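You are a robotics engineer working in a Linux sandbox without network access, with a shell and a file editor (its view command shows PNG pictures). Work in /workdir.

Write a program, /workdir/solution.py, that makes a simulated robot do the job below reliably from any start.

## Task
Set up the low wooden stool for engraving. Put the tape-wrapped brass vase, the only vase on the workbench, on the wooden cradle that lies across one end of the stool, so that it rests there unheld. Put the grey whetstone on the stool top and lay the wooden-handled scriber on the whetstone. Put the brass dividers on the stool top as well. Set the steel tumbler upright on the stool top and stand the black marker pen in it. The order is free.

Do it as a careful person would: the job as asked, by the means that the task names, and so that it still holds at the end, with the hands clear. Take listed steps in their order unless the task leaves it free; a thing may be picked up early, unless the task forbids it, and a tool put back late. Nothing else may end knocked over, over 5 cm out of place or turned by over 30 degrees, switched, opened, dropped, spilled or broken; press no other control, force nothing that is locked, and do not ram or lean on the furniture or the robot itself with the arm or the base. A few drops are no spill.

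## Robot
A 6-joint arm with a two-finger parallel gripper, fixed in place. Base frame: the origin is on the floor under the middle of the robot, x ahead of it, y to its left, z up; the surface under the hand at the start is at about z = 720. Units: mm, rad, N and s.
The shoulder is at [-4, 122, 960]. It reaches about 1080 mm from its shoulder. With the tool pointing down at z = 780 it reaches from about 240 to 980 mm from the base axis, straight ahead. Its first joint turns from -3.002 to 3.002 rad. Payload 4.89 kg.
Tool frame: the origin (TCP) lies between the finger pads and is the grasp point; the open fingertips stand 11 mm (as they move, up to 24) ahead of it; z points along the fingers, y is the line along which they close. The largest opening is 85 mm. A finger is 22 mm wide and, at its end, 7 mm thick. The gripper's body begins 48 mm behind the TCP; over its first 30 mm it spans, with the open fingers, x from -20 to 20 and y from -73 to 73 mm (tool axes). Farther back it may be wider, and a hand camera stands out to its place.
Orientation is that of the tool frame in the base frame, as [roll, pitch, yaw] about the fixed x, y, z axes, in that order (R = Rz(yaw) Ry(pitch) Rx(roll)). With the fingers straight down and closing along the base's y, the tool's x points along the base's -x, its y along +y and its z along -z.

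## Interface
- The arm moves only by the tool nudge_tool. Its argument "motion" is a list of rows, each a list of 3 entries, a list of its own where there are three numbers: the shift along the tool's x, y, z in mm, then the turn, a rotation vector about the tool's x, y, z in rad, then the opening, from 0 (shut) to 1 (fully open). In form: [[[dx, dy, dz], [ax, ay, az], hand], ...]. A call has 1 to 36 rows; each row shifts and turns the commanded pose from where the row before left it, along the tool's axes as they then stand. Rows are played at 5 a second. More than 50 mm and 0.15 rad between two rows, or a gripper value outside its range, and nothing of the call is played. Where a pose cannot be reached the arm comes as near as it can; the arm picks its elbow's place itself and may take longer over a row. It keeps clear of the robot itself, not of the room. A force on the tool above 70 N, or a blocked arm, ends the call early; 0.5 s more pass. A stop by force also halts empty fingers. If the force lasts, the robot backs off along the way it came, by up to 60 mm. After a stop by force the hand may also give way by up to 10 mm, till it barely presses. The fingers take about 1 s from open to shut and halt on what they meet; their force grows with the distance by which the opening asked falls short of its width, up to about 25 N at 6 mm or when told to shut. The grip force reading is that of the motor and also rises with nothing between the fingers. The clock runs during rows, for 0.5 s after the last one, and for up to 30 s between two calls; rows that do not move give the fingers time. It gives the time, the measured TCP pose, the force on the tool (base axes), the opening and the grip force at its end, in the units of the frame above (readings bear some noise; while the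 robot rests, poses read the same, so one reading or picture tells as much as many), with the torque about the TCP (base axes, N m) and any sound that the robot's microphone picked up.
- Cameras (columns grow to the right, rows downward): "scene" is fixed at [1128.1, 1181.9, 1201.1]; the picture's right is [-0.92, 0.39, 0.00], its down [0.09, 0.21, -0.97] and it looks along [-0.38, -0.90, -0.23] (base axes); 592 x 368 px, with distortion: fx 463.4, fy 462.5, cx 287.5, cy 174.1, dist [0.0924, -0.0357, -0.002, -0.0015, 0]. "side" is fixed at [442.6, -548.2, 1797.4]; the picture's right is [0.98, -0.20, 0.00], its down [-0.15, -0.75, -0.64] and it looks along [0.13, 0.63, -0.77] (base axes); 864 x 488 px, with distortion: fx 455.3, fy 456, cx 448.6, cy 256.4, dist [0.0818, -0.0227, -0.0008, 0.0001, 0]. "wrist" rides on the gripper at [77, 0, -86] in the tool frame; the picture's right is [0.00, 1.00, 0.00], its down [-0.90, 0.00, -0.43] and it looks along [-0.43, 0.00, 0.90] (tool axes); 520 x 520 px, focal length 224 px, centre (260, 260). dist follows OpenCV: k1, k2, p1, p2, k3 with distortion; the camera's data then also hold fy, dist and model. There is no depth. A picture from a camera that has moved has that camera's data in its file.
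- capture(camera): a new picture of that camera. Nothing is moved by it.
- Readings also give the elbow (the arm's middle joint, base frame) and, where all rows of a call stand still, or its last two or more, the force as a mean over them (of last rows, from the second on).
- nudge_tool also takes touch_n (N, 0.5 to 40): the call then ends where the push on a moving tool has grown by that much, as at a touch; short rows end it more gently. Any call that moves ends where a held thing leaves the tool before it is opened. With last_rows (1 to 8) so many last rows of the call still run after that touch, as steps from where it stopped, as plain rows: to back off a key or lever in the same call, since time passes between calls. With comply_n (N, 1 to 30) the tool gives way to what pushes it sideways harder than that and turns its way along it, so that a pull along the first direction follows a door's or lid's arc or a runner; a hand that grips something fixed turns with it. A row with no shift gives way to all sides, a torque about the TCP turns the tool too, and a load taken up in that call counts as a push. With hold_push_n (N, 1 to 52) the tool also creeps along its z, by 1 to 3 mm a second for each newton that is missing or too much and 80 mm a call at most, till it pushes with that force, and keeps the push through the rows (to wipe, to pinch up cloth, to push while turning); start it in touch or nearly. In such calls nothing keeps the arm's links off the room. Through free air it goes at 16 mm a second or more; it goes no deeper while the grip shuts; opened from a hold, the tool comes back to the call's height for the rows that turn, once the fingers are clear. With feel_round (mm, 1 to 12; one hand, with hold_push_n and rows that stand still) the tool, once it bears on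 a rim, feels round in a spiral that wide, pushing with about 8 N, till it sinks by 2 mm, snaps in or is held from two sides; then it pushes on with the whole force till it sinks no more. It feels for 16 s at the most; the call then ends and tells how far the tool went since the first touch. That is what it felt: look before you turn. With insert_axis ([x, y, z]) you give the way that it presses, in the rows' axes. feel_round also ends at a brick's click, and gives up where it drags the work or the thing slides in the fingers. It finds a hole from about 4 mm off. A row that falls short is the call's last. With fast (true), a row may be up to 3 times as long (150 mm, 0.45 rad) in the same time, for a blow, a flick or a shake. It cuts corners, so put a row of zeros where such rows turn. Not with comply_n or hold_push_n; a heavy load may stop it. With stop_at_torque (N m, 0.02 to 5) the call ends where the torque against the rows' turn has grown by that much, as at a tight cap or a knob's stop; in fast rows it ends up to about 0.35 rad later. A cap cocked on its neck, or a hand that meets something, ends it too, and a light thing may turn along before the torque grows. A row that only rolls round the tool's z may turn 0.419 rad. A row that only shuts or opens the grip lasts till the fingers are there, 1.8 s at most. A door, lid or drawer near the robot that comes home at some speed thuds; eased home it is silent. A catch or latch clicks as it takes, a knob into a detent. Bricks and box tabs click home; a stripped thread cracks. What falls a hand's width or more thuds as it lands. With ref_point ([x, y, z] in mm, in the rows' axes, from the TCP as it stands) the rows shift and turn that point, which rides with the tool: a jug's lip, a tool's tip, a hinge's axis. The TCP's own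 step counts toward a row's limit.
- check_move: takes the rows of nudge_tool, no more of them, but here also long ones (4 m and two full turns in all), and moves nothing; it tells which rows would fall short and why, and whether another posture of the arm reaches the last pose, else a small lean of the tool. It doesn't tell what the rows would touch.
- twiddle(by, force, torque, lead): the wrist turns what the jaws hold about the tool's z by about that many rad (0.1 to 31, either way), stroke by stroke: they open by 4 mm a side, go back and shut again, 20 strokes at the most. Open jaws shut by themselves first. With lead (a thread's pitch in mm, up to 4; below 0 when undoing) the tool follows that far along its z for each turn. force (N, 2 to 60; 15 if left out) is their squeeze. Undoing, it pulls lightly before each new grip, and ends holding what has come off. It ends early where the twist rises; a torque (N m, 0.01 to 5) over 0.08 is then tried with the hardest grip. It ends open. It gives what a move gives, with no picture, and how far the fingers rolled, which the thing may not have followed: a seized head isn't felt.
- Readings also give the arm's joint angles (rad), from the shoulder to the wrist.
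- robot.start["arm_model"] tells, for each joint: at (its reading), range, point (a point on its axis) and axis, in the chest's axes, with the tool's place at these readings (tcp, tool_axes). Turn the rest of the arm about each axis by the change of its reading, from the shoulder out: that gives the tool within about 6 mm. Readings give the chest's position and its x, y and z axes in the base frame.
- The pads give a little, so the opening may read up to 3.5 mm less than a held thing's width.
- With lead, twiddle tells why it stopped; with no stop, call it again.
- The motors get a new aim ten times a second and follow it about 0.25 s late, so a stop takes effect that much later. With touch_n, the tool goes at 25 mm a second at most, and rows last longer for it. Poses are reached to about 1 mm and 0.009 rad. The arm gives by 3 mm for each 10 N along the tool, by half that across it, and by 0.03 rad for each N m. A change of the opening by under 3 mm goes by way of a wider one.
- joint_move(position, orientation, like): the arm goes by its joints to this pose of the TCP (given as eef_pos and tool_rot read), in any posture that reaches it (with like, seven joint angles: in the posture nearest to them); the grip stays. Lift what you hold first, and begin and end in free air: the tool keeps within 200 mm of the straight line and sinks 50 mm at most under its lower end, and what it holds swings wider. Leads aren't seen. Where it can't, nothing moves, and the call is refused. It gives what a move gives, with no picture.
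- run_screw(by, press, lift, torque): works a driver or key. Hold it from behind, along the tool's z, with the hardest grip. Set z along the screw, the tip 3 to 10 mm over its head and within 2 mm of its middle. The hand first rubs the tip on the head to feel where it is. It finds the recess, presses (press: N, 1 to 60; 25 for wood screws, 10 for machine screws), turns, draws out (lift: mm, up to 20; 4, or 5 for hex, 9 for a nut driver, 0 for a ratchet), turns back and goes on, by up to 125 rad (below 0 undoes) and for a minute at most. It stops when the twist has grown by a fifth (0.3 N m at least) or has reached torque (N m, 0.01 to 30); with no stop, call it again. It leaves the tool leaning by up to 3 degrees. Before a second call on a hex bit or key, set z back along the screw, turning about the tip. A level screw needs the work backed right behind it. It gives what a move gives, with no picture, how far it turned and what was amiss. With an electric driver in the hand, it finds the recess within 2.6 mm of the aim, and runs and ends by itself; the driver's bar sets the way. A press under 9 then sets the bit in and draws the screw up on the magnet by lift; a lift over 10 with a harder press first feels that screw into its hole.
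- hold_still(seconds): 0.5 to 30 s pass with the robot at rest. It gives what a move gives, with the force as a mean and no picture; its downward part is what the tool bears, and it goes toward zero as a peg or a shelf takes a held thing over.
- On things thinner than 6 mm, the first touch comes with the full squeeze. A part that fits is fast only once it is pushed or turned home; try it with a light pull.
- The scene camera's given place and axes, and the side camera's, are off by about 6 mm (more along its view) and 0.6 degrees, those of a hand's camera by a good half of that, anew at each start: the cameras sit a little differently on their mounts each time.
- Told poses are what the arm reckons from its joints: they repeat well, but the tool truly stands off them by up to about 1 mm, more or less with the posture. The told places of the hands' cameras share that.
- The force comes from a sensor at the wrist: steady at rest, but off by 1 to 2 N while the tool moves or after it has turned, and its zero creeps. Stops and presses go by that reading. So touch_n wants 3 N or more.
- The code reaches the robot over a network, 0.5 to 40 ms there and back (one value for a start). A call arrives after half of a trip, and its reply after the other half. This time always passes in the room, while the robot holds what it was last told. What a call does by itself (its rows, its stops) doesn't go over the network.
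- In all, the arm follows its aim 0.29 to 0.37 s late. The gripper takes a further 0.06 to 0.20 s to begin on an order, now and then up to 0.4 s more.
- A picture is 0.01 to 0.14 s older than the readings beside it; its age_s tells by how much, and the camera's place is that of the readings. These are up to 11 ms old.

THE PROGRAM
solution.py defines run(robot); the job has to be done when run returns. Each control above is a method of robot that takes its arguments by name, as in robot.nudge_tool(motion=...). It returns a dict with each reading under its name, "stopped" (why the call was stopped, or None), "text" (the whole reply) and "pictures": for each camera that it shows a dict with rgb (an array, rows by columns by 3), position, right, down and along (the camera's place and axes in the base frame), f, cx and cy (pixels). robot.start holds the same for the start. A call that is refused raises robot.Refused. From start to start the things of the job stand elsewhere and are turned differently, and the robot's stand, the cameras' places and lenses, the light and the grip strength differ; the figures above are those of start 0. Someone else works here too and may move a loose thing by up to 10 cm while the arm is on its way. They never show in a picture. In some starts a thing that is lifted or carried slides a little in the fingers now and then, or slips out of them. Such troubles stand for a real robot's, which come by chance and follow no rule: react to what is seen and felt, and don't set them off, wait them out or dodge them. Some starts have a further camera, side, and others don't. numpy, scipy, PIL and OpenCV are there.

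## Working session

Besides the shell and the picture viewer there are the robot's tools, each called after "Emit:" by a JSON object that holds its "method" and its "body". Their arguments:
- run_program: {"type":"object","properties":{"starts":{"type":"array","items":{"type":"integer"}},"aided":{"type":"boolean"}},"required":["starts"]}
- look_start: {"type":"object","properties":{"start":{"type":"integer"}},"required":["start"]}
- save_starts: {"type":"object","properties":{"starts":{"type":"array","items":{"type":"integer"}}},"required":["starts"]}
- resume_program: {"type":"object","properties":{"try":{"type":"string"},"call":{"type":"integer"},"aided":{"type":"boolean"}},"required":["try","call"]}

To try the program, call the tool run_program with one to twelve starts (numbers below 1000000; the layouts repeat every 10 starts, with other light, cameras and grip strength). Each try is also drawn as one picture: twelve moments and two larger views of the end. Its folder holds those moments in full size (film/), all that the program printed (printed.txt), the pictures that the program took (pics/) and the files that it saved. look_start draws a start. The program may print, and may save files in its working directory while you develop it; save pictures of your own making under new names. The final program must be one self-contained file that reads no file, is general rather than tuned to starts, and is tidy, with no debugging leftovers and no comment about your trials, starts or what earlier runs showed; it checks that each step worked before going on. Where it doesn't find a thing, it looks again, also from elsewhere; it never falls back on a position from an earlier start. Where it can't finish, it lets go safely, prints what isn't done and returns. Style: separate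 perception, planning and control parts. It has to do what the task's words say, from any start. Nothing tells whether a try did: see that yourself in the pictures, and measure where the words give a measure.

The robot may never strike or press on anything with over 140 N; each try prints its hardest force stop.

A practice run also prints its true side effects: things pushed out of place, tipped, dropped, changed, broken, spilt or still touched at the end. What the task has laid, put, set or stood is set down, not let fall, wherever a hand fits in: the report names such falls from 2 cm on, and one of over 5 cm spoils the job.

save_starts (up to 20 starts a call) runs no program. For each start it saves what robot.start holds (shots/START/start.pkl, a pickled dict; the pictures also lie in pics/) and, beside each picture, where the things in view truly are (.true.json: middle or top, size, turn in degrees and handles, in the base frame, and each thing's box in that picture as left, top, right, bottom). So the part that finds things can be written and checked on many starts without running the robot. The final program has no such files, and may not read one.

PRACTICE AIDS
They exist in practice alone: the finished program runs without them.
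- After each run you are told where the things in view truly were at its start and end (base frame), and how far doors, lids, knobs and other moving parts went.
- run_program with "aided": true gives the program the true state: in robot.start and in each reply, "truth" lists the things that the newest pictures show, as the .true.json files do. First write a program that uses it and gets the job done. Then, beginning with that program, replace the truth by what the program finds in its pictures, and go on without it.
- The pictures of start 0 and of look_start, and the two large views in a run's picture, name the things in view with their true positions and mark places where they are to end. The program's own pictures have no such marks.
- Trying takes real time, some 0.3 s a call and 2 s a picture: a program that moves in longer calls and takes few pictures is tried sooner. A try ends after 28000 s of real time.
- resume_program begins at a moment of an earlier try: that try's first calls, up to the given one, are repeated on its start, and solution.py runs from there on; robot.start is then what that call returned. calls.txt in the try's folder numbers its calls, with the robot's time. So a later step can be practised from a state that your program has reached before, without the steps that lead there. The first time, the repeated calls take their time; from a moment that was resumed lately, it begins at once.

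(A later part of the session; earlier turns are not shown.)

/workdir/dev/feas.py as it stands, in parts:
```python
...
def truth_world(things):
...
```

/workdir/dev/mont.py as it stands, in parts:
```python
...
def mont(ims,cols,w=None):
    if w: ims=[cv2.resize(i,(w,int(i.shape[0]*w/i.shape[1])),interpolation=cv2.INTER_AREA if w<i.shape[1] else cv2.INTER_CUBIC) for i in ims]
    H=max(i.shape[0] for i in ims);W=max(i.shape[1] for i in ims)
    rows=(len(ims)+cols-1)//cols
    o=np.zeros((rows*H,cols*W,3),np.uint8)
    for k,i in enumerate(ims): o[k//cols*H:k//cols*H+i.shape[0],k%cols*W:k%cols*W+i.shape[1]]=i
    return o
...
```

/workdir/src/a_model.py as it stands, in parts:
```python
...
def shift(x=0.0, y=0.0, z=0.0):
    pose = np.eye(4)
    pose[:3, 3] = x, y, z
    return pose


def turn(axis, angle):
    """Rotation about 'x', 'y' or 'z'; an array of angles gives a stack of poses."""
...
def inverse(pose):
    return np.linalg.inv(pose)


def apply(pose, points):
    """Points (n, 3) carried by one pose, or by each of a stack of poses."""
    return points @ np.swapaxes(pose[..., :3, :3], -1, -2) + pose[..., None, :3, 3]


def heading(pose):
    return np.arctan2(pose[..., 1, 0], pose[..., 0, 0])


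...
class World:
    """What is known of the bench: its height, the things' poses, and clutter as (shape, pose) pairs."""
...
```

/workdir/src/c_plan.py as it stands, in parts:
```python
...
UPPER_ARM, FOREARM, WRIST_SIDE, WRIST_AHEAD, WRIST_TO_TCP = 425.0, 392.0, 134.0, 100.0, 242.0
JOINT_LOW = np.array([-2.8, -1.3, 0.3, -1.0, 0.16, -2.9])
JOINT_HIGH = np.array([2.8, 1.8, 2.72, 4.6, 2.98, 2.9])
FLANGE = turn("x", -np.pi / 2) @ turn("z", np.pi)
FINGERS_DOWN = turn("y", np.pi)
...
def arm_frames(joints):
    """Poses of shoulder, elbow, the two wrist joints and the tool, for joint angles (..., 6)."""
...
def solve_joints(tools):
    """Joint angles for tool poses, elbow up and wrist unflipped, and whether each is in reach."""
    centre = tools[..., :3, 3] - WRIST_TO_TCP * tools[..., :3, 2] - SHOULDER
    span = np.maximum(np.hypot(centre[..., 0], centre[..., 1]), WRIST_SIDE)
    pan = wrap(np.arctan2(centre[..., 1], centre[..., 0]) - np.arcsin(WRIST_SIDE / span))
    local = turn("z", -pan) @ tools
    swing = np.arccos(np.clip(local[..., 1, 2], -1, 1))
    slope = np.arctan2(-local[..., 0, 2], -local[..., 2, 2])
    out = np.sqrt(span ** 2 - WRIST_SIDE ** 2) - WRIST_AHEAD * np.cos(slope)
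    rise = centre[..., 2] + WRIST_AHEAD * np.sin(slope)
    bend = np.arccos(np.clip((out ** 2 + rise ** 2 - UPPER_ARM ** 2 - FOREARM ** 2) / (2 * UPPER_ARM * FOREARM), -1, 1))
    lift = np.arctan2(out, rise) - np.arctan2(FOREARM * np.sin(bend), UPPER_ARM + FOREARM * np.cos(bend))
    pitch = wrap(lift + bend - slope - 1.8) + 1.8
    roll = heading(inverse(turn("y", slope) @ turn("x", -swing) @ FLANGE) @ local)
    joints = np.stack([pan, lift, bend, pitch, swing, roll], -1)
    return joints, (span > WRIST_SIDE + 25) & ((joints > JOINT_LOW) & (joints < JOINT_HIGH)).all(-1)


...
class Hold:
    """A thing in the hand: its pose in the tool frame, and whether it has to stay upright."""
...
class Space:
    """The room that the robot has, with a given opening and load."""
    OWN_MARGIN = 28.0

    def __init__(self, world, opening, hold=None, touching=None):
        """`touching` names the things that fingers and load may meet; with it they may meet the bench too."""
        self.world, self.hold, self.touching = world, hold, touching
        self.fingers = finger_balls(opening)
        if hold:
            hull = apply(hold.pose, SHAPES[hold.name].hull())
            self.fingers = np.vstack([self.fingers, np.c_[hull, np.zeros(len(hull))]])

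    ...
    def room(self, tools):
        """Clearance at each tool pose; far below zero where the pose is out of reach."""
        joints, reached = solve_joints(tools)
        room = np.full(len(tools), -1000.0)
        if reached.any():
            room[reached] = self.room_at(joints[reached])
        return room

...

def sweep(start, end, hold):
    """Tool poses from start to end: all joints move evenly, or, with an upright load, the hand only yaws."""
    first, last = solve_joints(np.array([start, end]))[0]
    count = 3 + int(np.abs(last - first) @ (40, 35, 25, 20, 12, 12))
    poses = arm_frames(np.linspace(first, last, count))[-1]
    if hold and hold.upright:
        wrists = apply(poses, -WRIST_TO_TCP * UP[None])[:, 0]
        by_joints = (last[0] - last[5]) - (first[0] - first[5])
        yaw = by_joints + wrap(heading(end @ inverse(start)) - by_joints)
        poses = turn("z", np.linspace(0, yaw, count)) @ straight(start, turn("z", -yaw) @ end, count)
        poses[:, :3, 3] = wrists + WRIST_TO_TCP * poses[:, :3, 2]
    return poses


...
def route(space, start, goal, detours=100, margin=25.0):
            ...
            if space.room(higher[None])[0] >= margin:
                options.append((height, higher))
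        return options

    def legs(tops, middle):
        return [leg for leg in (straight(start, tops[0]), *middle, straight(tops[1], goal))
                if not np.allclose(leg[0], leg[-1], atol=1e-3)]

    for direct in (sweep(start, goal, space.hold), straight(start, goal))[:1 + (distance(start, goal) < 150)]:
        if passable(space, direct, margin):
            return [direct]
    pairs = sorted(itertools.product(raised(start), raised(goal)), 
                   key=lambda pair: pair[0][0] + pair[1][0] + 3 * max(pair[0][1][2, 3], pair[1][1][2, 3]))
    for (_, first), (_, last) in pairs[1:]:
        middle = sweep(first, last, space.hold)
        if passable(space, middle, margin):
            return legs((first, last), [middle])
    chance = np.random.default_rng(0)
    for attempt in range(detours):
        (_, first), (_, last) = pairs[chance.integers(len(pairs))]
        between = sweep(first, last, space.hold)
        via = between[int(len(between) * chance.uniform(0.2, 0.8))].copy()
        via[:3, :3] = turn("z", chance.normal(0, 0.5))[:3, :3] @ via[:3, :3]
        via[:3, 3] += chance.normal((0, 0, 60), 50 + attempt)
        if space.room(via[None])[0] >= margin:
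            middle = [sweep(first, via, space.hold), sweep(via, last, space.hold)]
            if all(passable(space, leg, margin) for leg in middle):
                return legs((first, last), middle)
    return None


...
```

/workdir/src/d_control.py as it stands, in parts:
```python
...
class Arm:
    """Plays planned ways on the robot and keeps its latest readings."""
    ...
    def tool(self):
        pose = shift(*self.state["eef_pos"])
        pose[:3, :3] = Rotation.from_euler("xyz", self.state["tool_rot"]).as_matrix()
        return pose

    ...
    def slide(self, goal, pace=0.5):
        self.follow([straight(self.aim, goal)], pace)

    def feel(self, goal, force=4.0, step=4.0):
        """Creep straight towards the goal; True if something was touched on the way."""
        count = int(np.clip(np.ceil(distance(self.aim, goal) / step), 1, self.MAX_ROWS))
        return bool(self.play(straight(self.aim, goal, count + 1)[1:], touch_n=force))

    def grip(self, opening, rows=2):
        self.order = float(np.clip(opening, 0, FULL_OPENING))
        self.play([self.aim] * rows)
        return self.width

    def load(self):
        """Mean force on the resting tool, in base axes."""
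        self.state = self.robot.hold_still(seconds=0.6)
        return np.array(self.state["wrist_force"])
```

```bash
cd /workdir; cut -c1-170 runs/012_start1/printed.txt | head -50; echo ======; cut -c1-190 runs/012_start7/printed.txt | head -75
```

```text
----- vase
 grasp vase 0 [ 0.   0.9 -0.3] [-0.7  0.5  2.4  1.8  0.7 -2.7] 2.9
  shut 53.9 [417.2, 114.9, 796.3] F [-1.8, 0.1, 1.7] w 30.4 
      vase shut [418.0, 120.0, 856.0] -22.0 0 in hand [-57.9  -1.  -15.4]
  up 55.8 [417.3, 115.2, 845.5] F [0.1, 0.2, -6.2] w 28.5 
      vase up [417.0, 120.0, 904.0] -23.0 0 in hand [-56.7  -0.  -15.3]
  over 65.7 [925.3, 200.7, 1133.2] F [1.3, -1.2, -6.5] w 28.1 
      vase over [928.0, 204.0, 1189.0] -56.0 1 in hand [-53.9  -0.1 -15.1]
  touch 69.9 [924.9, 200.6, 1093.6] F [0.9, -0.5, -3.6] w 28.1 stopped in row 11: the force on the tool changed by as much 
   planned [ 924.9  201.  1089.8]
      vase down [927.0, 203.0, 1150.0] -56.0 0 in hand [-54.3  -0.3 -15.7]
  open 71.8 [924.9, 200.6, 1093.6] F [0.5, 0.5, 0.4] w 66.5 
      vase after [928.0, 203.0, 1149.0] -56.0 0 in hand 
      vase after [928.0, 203.0, 1149.0] -56.0 0 in hand 
----- whetstone
 grasp whetstone 0.0 [ 0.  0. -1.] [0.5 0.5 2.2 2.7 1.6 0.6] 2.1
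  shut 94.1 [402.5, 363.7, 745.7] F [-1.2, -0.7, 0.0] w 52.1 
      whetstone shut [402.0, 364.0, 733.0] -94.0 0 in hand [ 0.6  0.2 12.7]
  up 96.0 [402.8, 363.5, 795.4] F [0.1, 0.0, -3.3] w 52.1 
      whetstone up [402.0, 364.0, 782.0] -94.0 0 in hand [ 0.9  0.4 13.4]
  over 102.3 [640.8, 245.2, 1045.9] F [-0.7, 0.7, -3.0] w 52.1 
      whetstone over [640.0, 245.0, 1033.0] -90.0 0 in hand [ 0.9 -0.2 12.9]
  touch 107.1 [641.8, 246.6, 1000.5] F [-0.4, -0.6, -2.3] w 52.1 stopped in row 14: the force on the tool changed by as much 
   planned [ 641.5  245.7 1001.2]
      whetstone down [641.0, 246.0, 987.0] -89.0 0 in hand [ 0.8 -0.6 13.5]
  open 108.8 [641.8, 246.6, 1000.5] F [0.0, -0.1, -0.4] w 67.6 
      whetstone after [641.0, 246.0, 987.0] -89.0 0 in hand 
      whetstone after [641.0, 246.0, 987.0] -89.0 0 in hand 
----- scriber
 grasp scriber 0.0 [-0.  0. -1.] [ 0.2  0.8  0.8  1.6  1.6 -0. ] 0.3
  touch 121.8 [818.8, 264.5, 997.0] F [-0.3, 0.5, 0.2] w 37.6 stopped in row 11: the force on the tool changed by as much 
   planned [ 818.8  264.8 1000. ]
  shut 125.0 [818.4, 264.4, 999.1] F [0.0, 0.2, 0.1] w 12.2 
      scriber shut [803.0, 261.0, 980.0] -170.0 2 in hand [15.8 -0.8 19.1]
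  up 126.9 [818.5, 264.6, 1049.2] F [0.2, -0.2, -1.2] w 12.2 
      scriber up [803.0, 261.0, 1030.0] -170.0 2 in hand [15.9 -0.9 19.2]
  over 129.5 [654.8, 245.6, 1068.2] F [0.4, 0.5, -0.1] w 12.2 
      scriber over [639.0, 245.0, 1049.0] -179.0 2 in hand [15.8 -0.2 19.2]
  touch 134.1 [655.1, 245.8, 1024.6] F [0.0, 0.7, 0.3] w 12.2 stopped in row 13: the force on the tool changed by as much 
   planned [ 654.6  245.9 1023.6]
      scriber down [639.0, 245.0, 1005.0] -179.0 2 in hand [16.  -0.8 19.7]
  open 135.8 [655.1, 245.8, 1024.6] F [-0.1, 0.2, -0.1] w 27.0 
      scriber after [639.0, 245.0, 1005.0] -179.0 2 in hand 
      scriber after [639.0, 245.0, 1005.0] -179.0 2 in hand 
----- dividers
 grasp dividers 11.200000000000001 [-0.5  0.  -0.9] [0.3 0.3 2.4 2.2 1.5 0.2] 2.2
  touch 153.0 [265.5, 236.5, 743.4] F [0.7, -0.2, 0.7] w 50.5 stopped in row 12: the force on the tool changed by as much 
   planned [265.2 236.4 747.3]
  shut 156.2 [266.7, 236.9, 747.1] F [0.5, -0.6, -0.9] w 17.1 
      dividers shut [276.0, 238.0, 724.0] 3.0 0 in hand [-19.1   0.6  16.1]
======
----- vase
 grasp vase 15 [-0.9  0.3 -0.2] [-0.3  0.7  2.   1.3  1.5  0. ] 3.7
  shut 53.1 [319.5, 82.4, 796.4] F [0.2, 0.3, 4.8] w 28.3 
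      vase shut [315.0, 84.0, 856.0] 90.0 0 in hand [59.5 -0.1 -5.8]
  up 55.0 [319.2, 82.6, 845.4] F [-0.2, 0.5, -1.0] w 1.0 
      vase up [236.0, 153.0, 854.0] 104.0 46 in hand [26.9 37.7 99. ]
SETBACK a move was stopped: stopped in row 1: the held thing left the tool; the commanded pose is now the measured one ng left the tool; the commanded pose is now the measured one
  at 56.3 [319.3, 82.6, 845.6] F [-0.1, -0.2, -0.6] w 0.0 stopped in row 1: the held thing left the tool; the commande
      vase after [200.0, 1188.0, 58.0] -136.0 89 in hand 
SETBACK no clear way for the arm st axes: [[1.0, 0.0, 0.0], [0.0, 1.0, 0.0], [0.0, 0.0, 1.0]]
  at 85.9 [611.3, 462.3, 1218.9] F [-5.2, 0.1, 1.2] w 85.0 
      vase after [200.0, 1188.0, 58.0] -136.0 89 in hand 
----- whetstone
 grasp whetstone 0.0 [-0.  0. -1.] [0.5 0.4 2.4 2.8 1.6 1. ] 1.1
  shut 123.9 [337.3, 324.6, 745.5] F [0.2, 0.2, -0.5] w 52.1 
      whetstone shut [337.0, 325.0, 733.0] 65.0 0 in hand [ 0.4  0.3 12.5]
SETBACK a move was stopped: stopped in row 6: the held thing left the tool; the commanded pose is now the measured one ng left the tool; the commanded pose is now the measured one
  at 126.3 [337.2, 324.6, 794.9] F [0.0, -0.2, -0.7] w 0.0 stopped in row 6: the held thing left the tool; the commande
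      whetstone after [337.0, 325.0, 732.0] 65.0 0 in hand 
 grasp whetstone 0.0 [-0.  0. -1.] [0.5 0.4 2.4 2.8 1.6 1. ] 1.9
  shut 167.2 [337.2, 325.1, 745.5] F [-0.6, 0.0, 1.1] w 52.1 
      whetstone shut [337.0, 325.0, 733.0] 65.0 0 in hand [ 0.1 -0.2 12.5]
  up 169.2 [337.0, 324.9, 795.4] F [0.2, -0.2, -3.1] w 52.1 
      whetstone up [337.0, 325.0, 782.0] 65.0 0 in hand [ 0.   0.1 13.4]
  over 175.5 [642.8, 247.8, 1044.8] F [-0.1, -0.5, -2.0] w 52.1 
      whetstone over [643.0, 248.0, 1032.0] 90.0 0 in hand [-0.2  0.2 12.8]
  touch 180.1 [641.1, 246.4, 1000.5] F [-0.5, 0.0, -2.6] w 52.1 stopped in row 13: the force on the tool changed by as much 
   planned [ 641.1  246.2 1001. ]
      whetstone down [641.0, 247.0, 987.0] 90.0 0 in hand [ 0.1  0.6 13.5]
  open 181.8 [641.1, 246.4, 1000.5] F [-0.3, 0.0, -0.7] w 67.5 
      whetstone after [641.0, 247.0, 987.0] 90.0 0 in hand 
      whetstone after [641.0, 247.0, 987.0] 90.0 0 in hand 
----- scriber
 grasp scriber 0.0 [-0.  0. -1.] [ 0.2  0.8  0.8  1.6  1.6 -0. ] 0.2
  touch 194.6 [819.1, 264.9, 998.1] F [0.0, 0.5, 0.6] w 38.5 stopped in row 12: the force on the tool changed by as much 
   planned [ 818.8  264.8 1000. ]
  shut 197.8 [819.1, 264.7, 1000.2] F [-0.4, 0.4, -0.4] w 11.9 
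      scriber shut [803.0, 262.0, 980.0] -170.0 2 in hand [16.3  0.2 20.2]
  up 199.7 [818.8, 264.8, 1050.8] F [-0.5, 0.3, -1.0] w 11.9 
      scriber up [803.0, 262.0, 1031.0] -170.0 2 in hand [16.   0.1 19.8]
SETBACK a move was stopped: stopped in row 9: the held thing left the tool; the commanded pose is now the measured one ng left the tool; the commanded pose is now the measured one
  at 202.1 [684.9, 251.5, 1071.4] F [-1.0, 1.1, 0.5] w 0.0 stopped in row 9: the held thing left the tool; the commande
      scriber after [778.0, 261.0, 980.0] -172.0 2 in hand 
 grasp scriber 0.0 [-0.  0. -1.] [0.2 0.7 1.  1.7 1.6 0. ] 0.3
  touch 237.9 [794.2, 262.8, 998.3] F [-0.3, 0.0, 0.8] w 37.4 stopped in row 11: the force on the tool changed by as much 
   planned [ 793.8  263.2 1000. ]
  shut 241.1 [794.1, 263.1, 1000.4] F [-0.3, -0.5, 0.0] w 11.9 
      scriber shut [778.0, 261.0, 980.0] -172.0 2 in hand [16.2  0.3 20.4]
  up 243.0 [794.4, 263.1, 1050.9] F [-0.3, 0.0, -0.5] w 11.9 
      scriber up [778.0, 261.0, 1031.0] -172.0 2 in hand [16.5  0.2 19.9]
  over 245.3 [655.2, 247.1, 1069.7] F [-0.1, 0.2, -0.4] w 11.9 
      scriber over [639.0, 247.0, 1050.0] 180.0 2 in hand [16.2  0.1 19.7]
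  touch 250.0 [655.4, 246.2, 1025.2] F [0.5, -0.1, 0.4] w 11.9 stopped in row 13: the force on the tool changed by as much 
   planned [ 655.2  246.8 1024.9]
      scriber down [640.0, 247.0, 1005.0] 179.0 2 in hand [15.5  0.9 20.1]
  open 251.7 [655.4, 246.2, 1025.3] F [-0.2, 0.1, 0.0] w 27.6 
      scriber after [640.0, 247.0, 1005.0] 179.0 2 in hand 
      scriber after [640.0, 247.0, 1005.0] 179.0 2 in hand 
----- dividers
 grasp dividers 6.0 [ 0.3  0.  -1. ] [0.3 0.3 2.5 2.5 1.5 0.1] 1.7
  touch 268.2 [316.8, 214.3, 743.4] F [0.5, 0.1, 0.7] w 50.4 stopped in row 12: the force on the tool changed by as much 
   planned [316.8 214.4 747. ]
  shut 271.6 [317.3, 214.0, 747.2] F [0.6, 0.0, -0.3] w 18.5 
      dividers shut [289.0, 210.0, 724.0] -171.0 0 in hand [21.5  0.6 29.9]
  up 273.5 [317.1, 214.3, 797.7] F [0.3, 0.0, -1.9] w 18.5 
      dividers up [289.0, 210.0, 775.0] -171.0 0 in hand [21.4  0.3 29.4]
  over 280.6 [724.0, 122.7, 1046.8] F [0.1, 0.4, -1.2] w 18.5 
      dividers over [696.0, 124.0, 1024.0] 179.0 0 in hand [21.   1.4 29.4]
  touch 285.4 [724.8, 123.1, 1002.2] F [-0.3, 0.1, 0.2] w 18.5 stopped in row 14: the force on the tool changed by as much 
   planned [ 724.6  123.5 1002.2]
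      dividers down [697.0, 124.0, 979.0] 179.0 0 in hand [20.7  1.  29.7]
  open 287.1 [724.7, 123.1, 1002.2] F [-0.4, -0.2, 0.4] w 33.2 
      dividers after [697.0, 124.0, 979.0] 179.0 0 in hand 
      dividers after [697.0, 124.0, 979.0] 179.0 0 in hand 
----- tumbler
```

View /workdir/runs/012_start7/film.png

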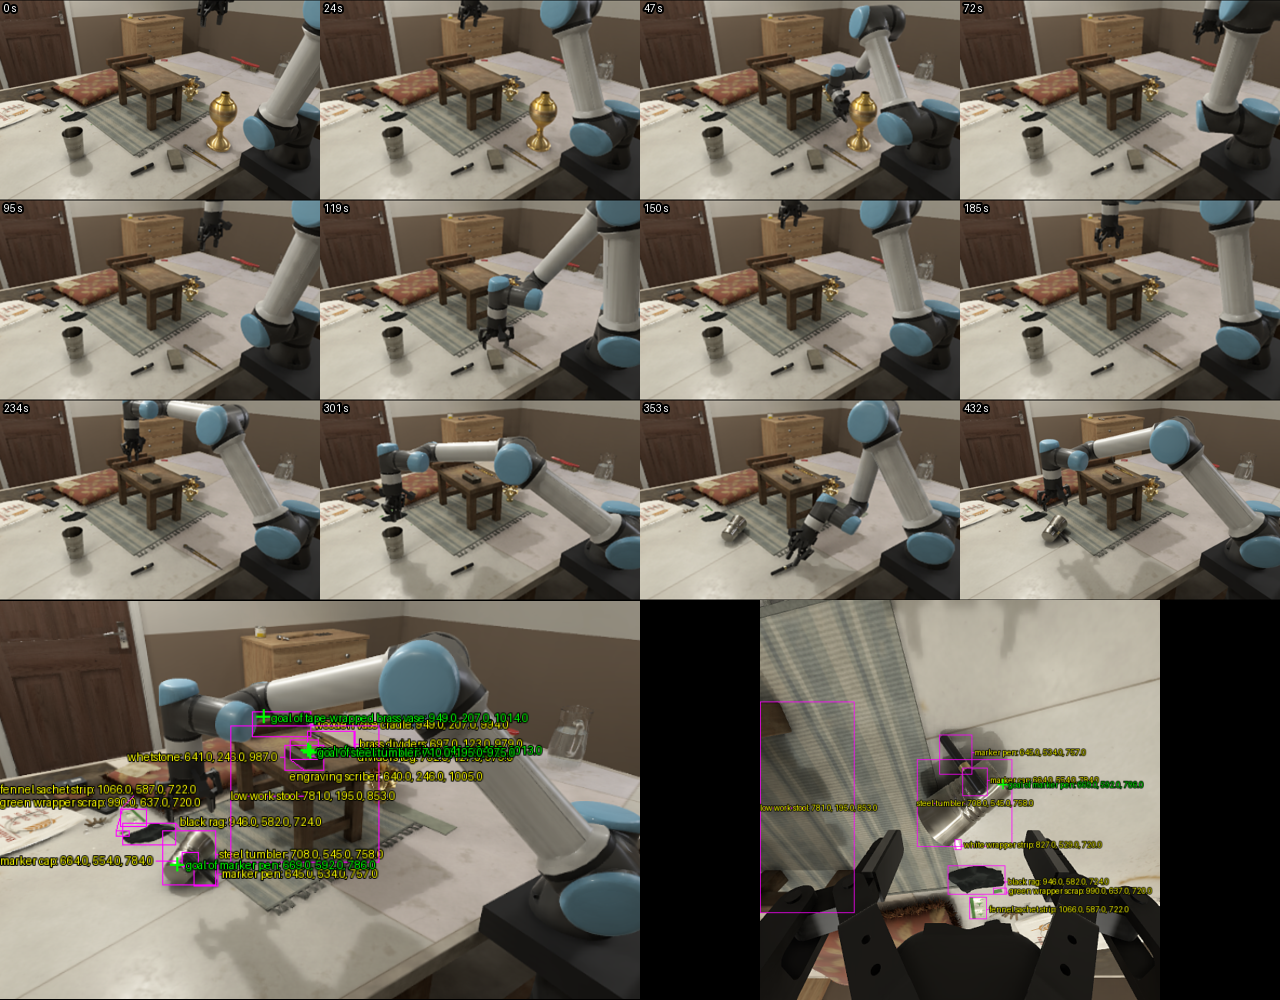

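```bash
cd /workdir; sed -n 1,50p runs/012_start7/calls.txt | cut -c1-140; python - <<'E'
import pickle,cv2,sys,numpy as np
sys.path.insert(0,'dev');from mont import mont
L=pickle.load(open(f'runs/012_start7/log.pkl','rb'));L1=pickle.load(open(f'runs/012_start1/log.pkl','rb'))
ims=[d['rgb'][...,::-1] for d in L if d['tag'] in('vase ready','vase shut','vase up','vase after')][:4]+[d['rgb'][...,::-1] for d in L1 if d['tag'] in('vase ready','vase shut','vase over','vase after')][:4]
cv2.imwrite('tmp/a.png',mont(ims,4,440))
E
```

```text
1 4.3 s nudge_tool
2 4.3 s capture
3 6.7 s nudge_tool
4 6.7 s capture
5 9.1 s nudge_tool
6 9.1 s capture
7 11.2 s nudge_tool
8 11.2 s capture
9 13.3 s nudge_tool
10 13.3 s capture
11 15.5 s nudge_tool
12 15.5 s capture
13 18.5 s nudge_tool
14 18.5 s capture
15 21.0 s nudge_tool
16 21.0 s capture
17 23.6 s nudge_tool
18 23.6 s capture
19 26.1 s nudge_tool
20 26.1 s capture
21 28.6 s nudge_tool
22 28.6 s capture
23 32.5 s nudge_tool
24 32.5 s capture
25 34.4 s nudge_tool
26 34.5 s capture
27 35.5 s nudge_tool
28 39.0 s nudge_tool
29 39.0 s capture
30 46.9 s nudge_tool
31 46.9 s capture
32 51.0 s nudge_tool
33 53.1 s nudge_tool
34 53.1 s capture
35 55.0 s nudge_tool
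36 55.0 s capture
37 56.3 s nudge_tool
38 58.6 s nudge_tool
39 59.7 s hold_still
40 59.7 s capture
41 65.4 s nudge_tool
42 65.4 s capture
43 67.7 s nudge_tool
44 67.7 s capture
45 69.9 s nudge_tool
46 69.9 s capture
47 72.0 s nudge_tool
48 72.0 s capture
49 74.1 s nudge_tool
50 74.2 s capture
```

View /workdir/tmp/a.png

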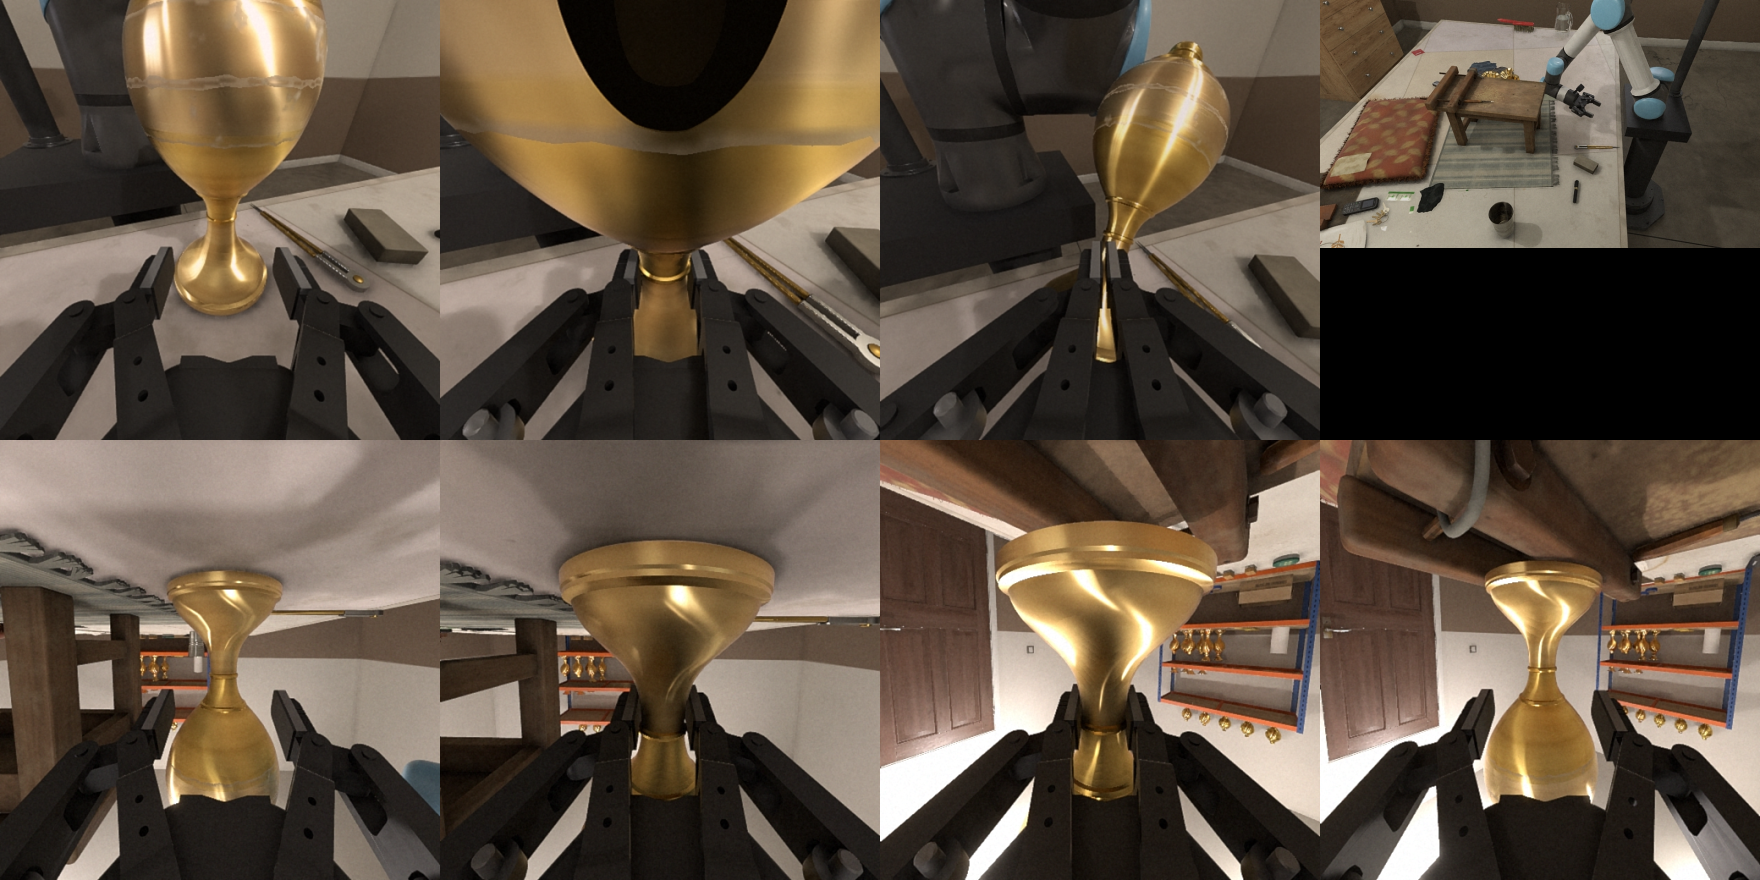

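```bash
cd /workdir; cat > dev/ex8.py <<'E'
np.set_printoptions(precision=1,suppress=True,linewidth=220)
def run(robot):
    import pickle
    robot.start=robot.hold_still(seconds=0.5)
    a=Arm(robot);LOG=[]
    def look(tag,cam='wrist'):
        r=robot.capture(camera=cam);s=a.state
        LOG.append(dict(r['pictures'][cam],cam=cam,tag=tag,tool=a.tool))
        for t in r['truth']:
            if 'brass vase' in t['name']: print(tag,s['t'],s['eef_pos'],s['wrist_force'],s['moment'],s['width'],s['grip_force'],t['centre'],t['tilt'],apply(inverse(a.tool),np.array([t['centre']]))[0],(s['stopped'] or '')[:50])
    yaw=np.arctan2(a.tool[1,2],a.tool[0,2])
    P=shift(315,84,720+70)@turn('z',yaw)@turn('y',np.radians(0-90))@turn('z',np.pi)@FINGERS_DOWN@shift(z=24)
    print(P,a.tool)
    a.slide(P@shift(z=-70));a.feel(P,4,5);look('in')
    a.grip(0,3);look('shut');look('shut','side')
    try:
        a.slide(shift(z=50)@a.aim,.3)
    except Setback as e: print(e)
    look('up')
    for k in range(4):
        try: a.slide(shift(z=15)@a.aim,.3)
        except Setback as e: print(e)
        look('up%d'%k)
    look('end','scene')
    pickle.dump(LOG,open('log.pkl','wb'))
E
cat src/a_model.py src/c_plan.py src/c_task.py src/d_control.py dev/ex8.py > solution.py; python -c "import solution"
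```

```text
(no output)
```

Emit:
{"method": "resume_program", "body": {"try": "012_start7", "call": 31, "aided": true}}

```text
start 7: the program ran to its end; ended at 64 s after 18 calls; force stops 0; side effects: vase is still touched; picture: runs/013_start7/film.png
truly, at the start (base frame, mm): tape-wrapped brass vase middle [315.0, 84.0, 856.0], turned 90.0 degrees; wooden vase cradle middle [949.0, 207.0, 994.0], turned 90.0 degrees; whetstone middle [337.0, 325.0, 732.0], turned 65.0 degrees; stool top top [710.0, 196.0, 975.0], turned 90.0 degrees; engraving scriber middle [803.0, 262.0, 980.0], turned -170.0 degrees; brass dividers middle [289.0, 210.0, 724.0], turned -171.0 degrees; steel tumbler middle [615.0, 662.0, 781.0], turned -149.0 degrees; marker pen middle [369.0, 473.0, 728.0], turned -180.0 degrees
truly, at the end (base frame, mm): tape-wrapped brass vase middle [316.0, 84.0, 945.0], turned 95.0 degrees; wooden vase cradle middle [949.0, 207.0, 994.0], turned 90.0 degrees; whetstone middle [337.0, 325.0, 732.0], turned 65.0 degrees; stool top top [710.0, 196.0, 975.0], turned 90.0 degrees; engraving scriber middle [803.0, 262.0, 980.0], turned -170.0 degrees; brass dividers middle [289.0, 210.0, 724.0], turned -171.0 degrees; steel tumbler middle [615.0, 662.0, 781.0], turned -149.0 degrees; marker pen middle [369.0, 473.0, 728.0], turned -180.0 degrees; dividers leg middle [323.0, 220.0, 724.0], turned to 0.0 degrees (shut 0.0, open 70.0); marker cap middle [369.0, 434.0, 728.0], turned 180.0 degrees
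truly, parts that move: dividers leg turns from 0 (shut) to 70 (open) degrees: 0 at the start, 0 to 0 on the way, 0 at the end; sliding cradle bar slides from 0 (shut) to 35 (open) mm: -0 at the start, -0 to -0 on the way, -0 at the end
[[ -0.    0.4  -0.9 292.5]
 [  0.    0.9   0.4  92.4]
 [  1.   -0.   -0.  790. ]
 [  0.    0.    0.    1. ]] [[ -0.2   0.3  -0.9 393.4]
 [  0.1   0.9   0.3  55.4]
 [  1.    0.   -0.2 816.7]
 [  0.    0.    0.    1. ]]
in 53.3 [292.3, 92.2, 791.4] [0.5, 0.1, -0.3] [0.0, 0.05, 0.02] 66.5 0.1 [315.0, 84.0, 856.0] 0 [ 64.7   0.2 -23.8] 
shut 55.6 [292.4, 92.3, 791.6] [0.0, 0.5, 1.5] [-0.04, -0.05, -0.02] 33.9 25.0 [315.0, 84.0, 856.0] 0 [ 64.5   0.1 -23.7] 
shut 55.6 [292.4, 92.3, 791.6] [0.0, 0.5, 1.5] [-0.04, -0.05, -0.02] 33.9 25.0 [315.0, 84.0, 856.0] 0 [ 64.5   0.1 -23.7] 
up 57.5 [292.3, 92.7, 841.0] [0.3, 0.4, -5.8] [0.01, 0.21, -0.2] 41.3 18.0 [310.0, 87.0, 878.0] 9 [ 37.2   0.8 -18.3] 
up0 59.0 [292.5, 92.6, 856.3] [0.2, 0.0, -5.9] [0.07, 0.23, 0.01] 36.0 24.5 [315.0, 84.0, 900.0] 5 [ 43.8  -0.4 -23.9] 
up1 60.6 [292.5, 92.7, 871.6] [0.0, 0.6, -5.8] [0.05, 0.2, 0.01] 38.1 26.9 [315.0, 85.0, 914.0] 2 [ 42.5   0.5 -23.6] 
up2 62.1 [292.4, 92.8, 886.1] [0.0, 0.1, -6.1] [0.08, 0.25, 0.0] 36.4 24.6 [316.0, 84.0, 930.0] 2 [ 44.   -0.1 -25. ] 
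up3 63.6 [292.5, 93.1, 901.0] [0.0, 0.2, -5.4] [0.04, 0.16, 0.01] 36.4 24.7 [316.0, 84.0, 945.0] 2 [ 44.1  -0.5 -25. ] 
end 63.6 [292.5, 93.1, 901.0] [0.0, 0.2, -5.4] [0.04, 0.16, 0.01] 36.4 24.7 [316.0, 84.0, 945.0] 2 [ 44.1  -0.5 -25. ]
```

```bash
cd /workdir; python - <<'E'
import pickle
d=pickle.load(open('shots/0/start.pkl','rb'))
m=d['arm_model']
print(m if not isinstance(m,dict) else {k:v for k,v in m.items()})
E
grep -n "solve_joints\|Space(" src/*.py | cut -c1-170
```

```text
{'at': [0.48276, -0.1501, 0.0, 1.40708, 1.25664, 1.5708, 0.48258], 'range': [[-2.96706, 2.96706], [-1.65806, 1.95477], [0.0, 0.0], [0.03491, 2.86234], [-1.15192, 4.76475], [-2.96706, 2.96706], [-3.05433, 3.05433]], 'point': [[60.0, 0.0, 0.0], [-4.1, 122.2, 0.0], [-4.1, 122.2, 0.0], [0.4, -23.3, 420.2], [330.7, 149.8, 541.2], [271.8, 262.2, 541.2], [360.3, 308.6, 441.2]], 'axis': [[0.0, 0.0, 1.0], [-0.4641, 0.8858, 0.0], [0.0, 0.0, 0.0], [-0.4641, 0.8858, 0.0], [0.4641, -0.8858, 0.0], [-0.8858, -0.4641, 0.0004], [-0.0003, -0.0002, -1.0]], 'slides': [False, False, False, False, False, False, False], 'tcp': [360.3, 308.6, 299.1], 'tool_axes': [[-1.0, 0.0, 0.0003], [0.0, 1.0, -0.0002], [-0.0003, -0.0002, -1.0]]}
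src/c_plan.py:27:def solve_joints(tools):
src/c_plan.py:118:        joints, reached = solve_joints(tools)
src/c_plan.py:151:    first, last = solve_joints(np.array([start, end]))[0]
src/c_plan.py:165:    joints, reached = solve_joints(poses)
src/c_task.py:95:    joints = solve_joints(tools)[0]
src/c_task.py:117:    return np.abs(solve_joints(tools)[0] - solve_joints(start)[0]) @ (6, 4, 4, 3, 3, 3)
src/c_task.py:127:        (Space(world, grasp.release, hold, touching=(SUPPORT[hold.name], "stool")), there, 3),
src/c_task.py:128:        (Space(world, grasp.width, hold), above, 8), (Space(world, grasp.release, touching=(hold.name,)), away, 8))
src/c_task.py:141:        cost[group] += rate((Space(world, opening, touching=(name, *under)), tools, 2),
src/c_task.py:142:                            (Space(world, opening), ready, 6), (Space(rest, opening), shift(z=70) @ tools, 6))
src/c_task.py:153:            if (route(Space(world, grasp.width, grasp.hold(name)), lifted, above, detours) is not None
src/c_task.py:154:                    and route(Space(world, grasp.opening), start, pose @ grasp.ready) is not None):
src/c_task.py:184:    space = Space(world, opening)
src/d_control.py:42:                         np.abs(wrap(np.diff(solve_joints(leg)[0], axis=0))).max(1) / 0.18], 0)
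```

```bash
cd /workdir; python - <<'E'
s=open('src/c_plan.py').read()
s=s.replace("JOINT_LOW = np.array([-2.8, -1.3, 0.3, -1.0, 0.16, -2.9])\nJOINT_HIGH = np.array([2.8, 1.8, 2.72, 4.6, 2.98, 2.9])",
"JOINT_LOW = np.array([-2.8, -1.3, 0.3, -1.05, 0.2, -2.95])  # the swing's limits hold for its size\nJOINT_HIGH = np.array([2.8, 1.8, 2.72, 4.6, 2.88, 2.95])")
s=s.replace('''def solve_joints(tools):
    """Joint angles for tool poses, elbow up and wrist unflipped, and whether each is in reach."""''','''def solve_joints(tools, flipped):
    """Joint angles for tool poses, elbow up, and whether each is in reach.

    The unflipped wrist suits a hand that points down; the flipped one holds a level hand low over the bench.
    """''')
s=s.replace("slope = np.arctan2(-local[..., 0, 2], -local[..., 2, 2])\n","slope = np.arctan2(-local[..., 0, 2], -local[..., 2, 2]) + np.pi * flipped\n    side = -1 if flipped else 1\n")
s=s.replace('turn("x", -swing) @ FLANGE) @ local)','turn("x", -side * swing) @ FLANGE) @ local)')
s=s.replace("    return joints, (span > WRIST_SIDE + 25) & ((joints > JOINT_LOW) & (joints < JOINT_HIGH)).all(-1)","    reached = (span > WRIST_SIDE + 25) & ((joints > JOINT_LOW) & (joints < JOINT_HIGH)).all(-1)\n    return joints * (1, 1, 1, 1, side, 1), reached")
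s=s.replace('''    """The room that the robot has, with a given opening and load."""''','''    """The room that the robot has, with a given wrist posture, opening and load."""''')
s=s.replace("def __init__(self, world, opening, hold=None, touching=None):","def __init__(self, world, flipped, opening, hold=None, touching=None):")
s=s.replace("self.world, self.hold, self.touching = world, hold, touching","self.world, self.flipped, self.hold, self.touching = world, flipped, hold, touching")
s=s.replace("joints, reached = solve_joints(tools)","joints, reached = solve_joints(tools, self.flipped)")
s=s.replace("def sweep(start, end, hold):","def sweep(space, start, end):").replace("solve_joints(np.array([start, end]))[0]","solve_joints(np.array([start, end]), space.flipped)[0]")
s=s.replace("if hold and hold.upright:","if space.hold and space.hold.upright:")
s=s.replace("solve_joints(poses)","solve_joints(poses, space.flipped)")
s=s.replace("sweep(start, goal, space.hold)","sweep(space, start, goal)").replace("sweep(first, last, space.hold)","sweep(space, first, last)").replace("sweep(first, via, space.hold), sweep(via, last, space.hold)","sweep(space, first, via), sweep(space, via, last)")
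s=s.replace('''        by_joints = (last[0] - last[5]) - (first[0] - first[5])
''','''        by_joints = np.unwrap(heading(poses @ inverse(start)))[-1]
''')
open('src/c_plan.py','w').write(s)
E
cat > dev/feas2.py <<'E'
import sys;sys.path.insert(0,'dev')
from feas import *
yaws=np.radians(np.arange(-180,180,10))
q=np.array([0.2,0.4,1.5,0.3,-1.2,0.3]);print(solve_joints(arm_frames(q)[-1],True))
fm=lambda r:' '.join('%3d'%v if v>-9 else '  .' for v in r)
for s in (0,1,2,3,4,15,6,7,8,9):
    w=truth_world(load(s));print('==',s,w.poses['vase'][:2,3],w.poses['tumbler'][:2,3])
    for name,h,th,ahead,fl in (('vase',72,0,-23,True),('vase',72,0,-23,False),('tumbler',46,15,0,True)):
        G=turn('z',yaws)@shift(z=h)@turn('y',-np.radians(90-th))@turn('z',np.pi)@FINGERS_DOWN@shift(z=-ahead)
        sp=Space(w,fl,60 if name=='vase' else 85,touching=(name,))
        P=w.poses[name]@G
        pre=w.poses[name]@turn('z',yaws)@shift(-75,0,20)@inverse(turn('z',yaws))@G
        hold=Hold(name,inverse(G[0]),True)
        r=np.minimum(np.minimum(sp.room(P),sp.room(pre)),Space(w,fl,30,hold).room(shift(z=60)@P))
        print(name[:4],int(fl),'pick ',fm(r))
        w2=World(poses=dict(w.poses));w2.poses['vase']=shift(*w.poses['cradle'][:3,3])
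        if name=='tumbler': w2.poses[name]=shift(*(w.poses['stool']@shift(-12,14))[:3,3])
        sp=Space(w2,fl,60,touching=(name,))
        P=w2.poses[name]@G;r=np.minimum(sp.room(P),Space(w2,fl,30,hold).room(shift(z=40)@P))
        if s in(0,2) and fl: print(name[:4],int(fl),'place',fm(r))
E
python dev/feas2.py
```

```text
(array([ 0.2,  0.4,  1.5,  0.3, -1.2,  0.3]), np.True_)
== 0 [ 374. -169.] [772. 630.]
vase 1 pick    .   .   .   .   .   .   .   .   .   .   .   .   .   .   .   .   .   .   .   .   .   .   .   .   .   .   .   .   .   .   .   .   .   .   .   .
vase 1 place   .   .   .   .   .   .   .   .   .   .   .   .   .   .   .   .   7   7   7   7   7   7   7   .   .   .   .   .   .   .   .   .   .   .   .   .
vase 0 pick    7   7   7  -1   .   .   .   .   .   .   .   .   .   .   .   .   .   .   .   .   .   .   7   7   7   7   7   7   7   7   7   7   7   7   7   7
tumb 1 pick    .   .   .   .   .   .   .   .   .   .   .   .   .   .   .   .   .   .   .   9   9   9   5   .   .   .   .   .   .   .   .   .   .   .   .   .
tumb 1 place   .   .   .   .   .   .   .   .   .   .   .   .   .   .   .   9   9   9   9   9   9   9   9   9   9   .   9   .   .   .   .   .   .   .   .   .
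== 1 [417. 120.] [543. 864.]
vase 1 pick    .   .   .   .   .   .   .   .   .   .   .   .   .   .   .   .  -3   .   .   .   .   .   .   .   .   .   .   .   .   .   .   .   .   .   .   .
vase 0 pick    .   .   .   .   .   .   .   .   .   .   .   .   .   .   .   .   .   .   .   .   .   .   .   .   7   7   7   7   7   7   7   7  -8   .   .   .
tumb 1 pick    .   .   .   .   .   .   .   .   .   .   .   .   .   .   .   .   .   .   .   .   .   .   9   9   9   9   9   .   .   .   .   .   .   .   .   .
== 2 [377.  13.] [ 80. 709.]
vase 1 pick    .   .   .   .   .   .   .   .   .   .   .   .   .   .   .   .   .   .   .   .   .   .   .   .   .   .   .   .   .   .   .   .   .   .   .   .
vase 1 place   .   .   .   .   .   .   .   .   .   .   .   .   .   .   .   .   .   .   .   7   7   7   7   7   7   7   .   .   .   .   .   .   .   .   .   .
vase 0 pick    7   7   7   7   .   .   .   .   .   .   .   .   .   .   .   .   .   .   .   .   .   .   .   .   7   7   7   7   7   7   7   7   7   7   7   7
tumb 1 pick    .   .   .   .   .   .   .   .   .   .   .   .   .   .   .   .   .   .   .   .   .   .   .   9   9   9   9   9   9   9   9   .   .   .   .   .
tumb 1 place   .   .   .   .   .   .   .   .   .   .   .   .   .   .   .   .   .   .   9   9   9   9   9   9   9   9   9   9   .   .   .   .   .   .   .   .
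== 3 [346. -24.] [664. 624.]
vase 1 pick    .   .   .   .   .   .   .   .   .   .   .   .   .   .   .   .   .   .   .   .   .   .   .   .   .   .   .   .   .   .   .   .   .   .   .   .
vase 0 pick    7   5   .   .   .   .   .   .   .   .   .   .   .   .   .   .   .   .   .   .   .   .   .   .   .   7   7   7   7   7   7   7   7   7   7   7
tumb 1 pick    .   .   .   .   .   .   .   .   .   .   .   .   .   .   .   .   .   .   .   9   9   9   .   .   .   .   .   .   .   .   .   .   .   .   .   .
== 4 [ 459. -156.] [705. 586.]
vase 1 pick    .   .   .   .   .   .   .   .   .   .   .   .   7   7   .   .   .   .   .   .   .   .   .   .   .   .   .   .   .   .   .   .   .   .   .   .
vase 0 pick    .   .   .   .   .   .   .   .   .   .   .   .   .   .   .   .   .   .   .   .   .   7   7   7   7   7   7   7   7   7   7   7   7   7   7   7
tumb 1 pick    .   .   .   .   .   .   .   .   .   .   .   .   .   .   .   .   .   .   1   9   9   0   .   .   .   .   .   .   .   .   .   .   .   .   .   .
== 15 [270. 268.] [596. 648.]
vase 1 pick    .   .   .   .   .   .   .   .   .   .   .   .   .   .   .   .   .   .   .   .   .   .   .   .   .   .   .   .   .   .   .   .   .   .   .   .
vase 0 pick    .   .   .   .   .   2   7   7   7   7   7   7   .   .   .   .   .   .   .   .   .   .   .   .   .   .   .   .   7   7   7   7   0   .   .   .
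tumb 1 pick    .   .   .   .   .   .   .   .   .   .   .   .   .   .   .   .   .   .   .   9   9   9   9  -2   .   .   .   .   .   .   .   .   .   .   .   .
== 6 [ 438. -137.] [674. 450.]
vase 1 pick    .   .   .   .   .   .   .   .   .   .   .   .   .   .   .   .   .   .   .   .   .   .   .   .   .   .   .   .   .   .   .   .   .   .   .   .
vase 0 pick    .   .   .   .   .   .   .   .   .   .   .   .   .   .   .   .   .   .   .   .   .  -3   7   7   7   7   7   7   7   7   7  -3   .   .   .   .
tumb 1 pick    .   .   .   .   .   .   .   .   .   .   .   .   .   .   .   .   .   .   9   9   9   9   9   9   9   2   .   .   .   .   .   .   .   .   .   .
== 7 [315.  84.] [615. 662.]
vase 1 pick    .   .   .   .   .   .   .   .   .   .   .   .   .   .   .   .   .   .   .   .   .   .   .   .   .   .   .   .   .   .   .   .   .   .   .   .
vase 0 pick    .   .   .   .   .   .   .   5   3   .   .   .   .   .   .   .   .   .   .   .   .   .   .   .   .   .   .   7   7   7   7   7   7   7   7  -5
tumb 1 pick    .   .   .   .   .   .   .   .   .   .   .   .   .   .   .   .   .   .   .   9   9   9   9   .   .   .   .   .   .   .   .   .   .   .   .   .
== 8 [452.  11.] [455. 687.]
vase 1 pick    .   .   .   .   .   .   .   .   .   .   .   .   .   .   .   .   .   .   .   .   .   .   .   .   .   .   .   .   .   .   .   .   .   .   .   .
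vase 0 pick    7   7   .   .   .   .   .   .   .   .   .   .   .   .   .   .   .   .   .   .   .   .   .   7   7   7   7   7   7   7   7   7   7   7   7   7
tumb 1 pick    .   .   .   .   .   .   .   .   .   .   .   .   .   .   .   .   .   .   .   .   9   9   9   9   9   9   9   .   .   .   .   .   .   .   .   .
== 9 [ 344. -118.] [437. 792.]
vase 1 pick    .   .   .   .   .   .   .   .   .   .   .   .   .   .   .   .   .   .   .   .   .   .   .   .   .   .   .   .   .   .   .   .   .   .   .   .
vase 0 pick    7   7   7  -2   .   .   .   .   .   .   .   .   .   .   .   .   .   .   .   .   .   .   .   7   7   7   7   7   7   7   7   7   7   7   7   7
tumb 1 pick    .   .   .   .   .   .   .   .   .   .   .   .   .   .   .   .   .   .   .   .   .   9   9   9   9   9   9   9   9  -1   .   .   .   .   .   .
```

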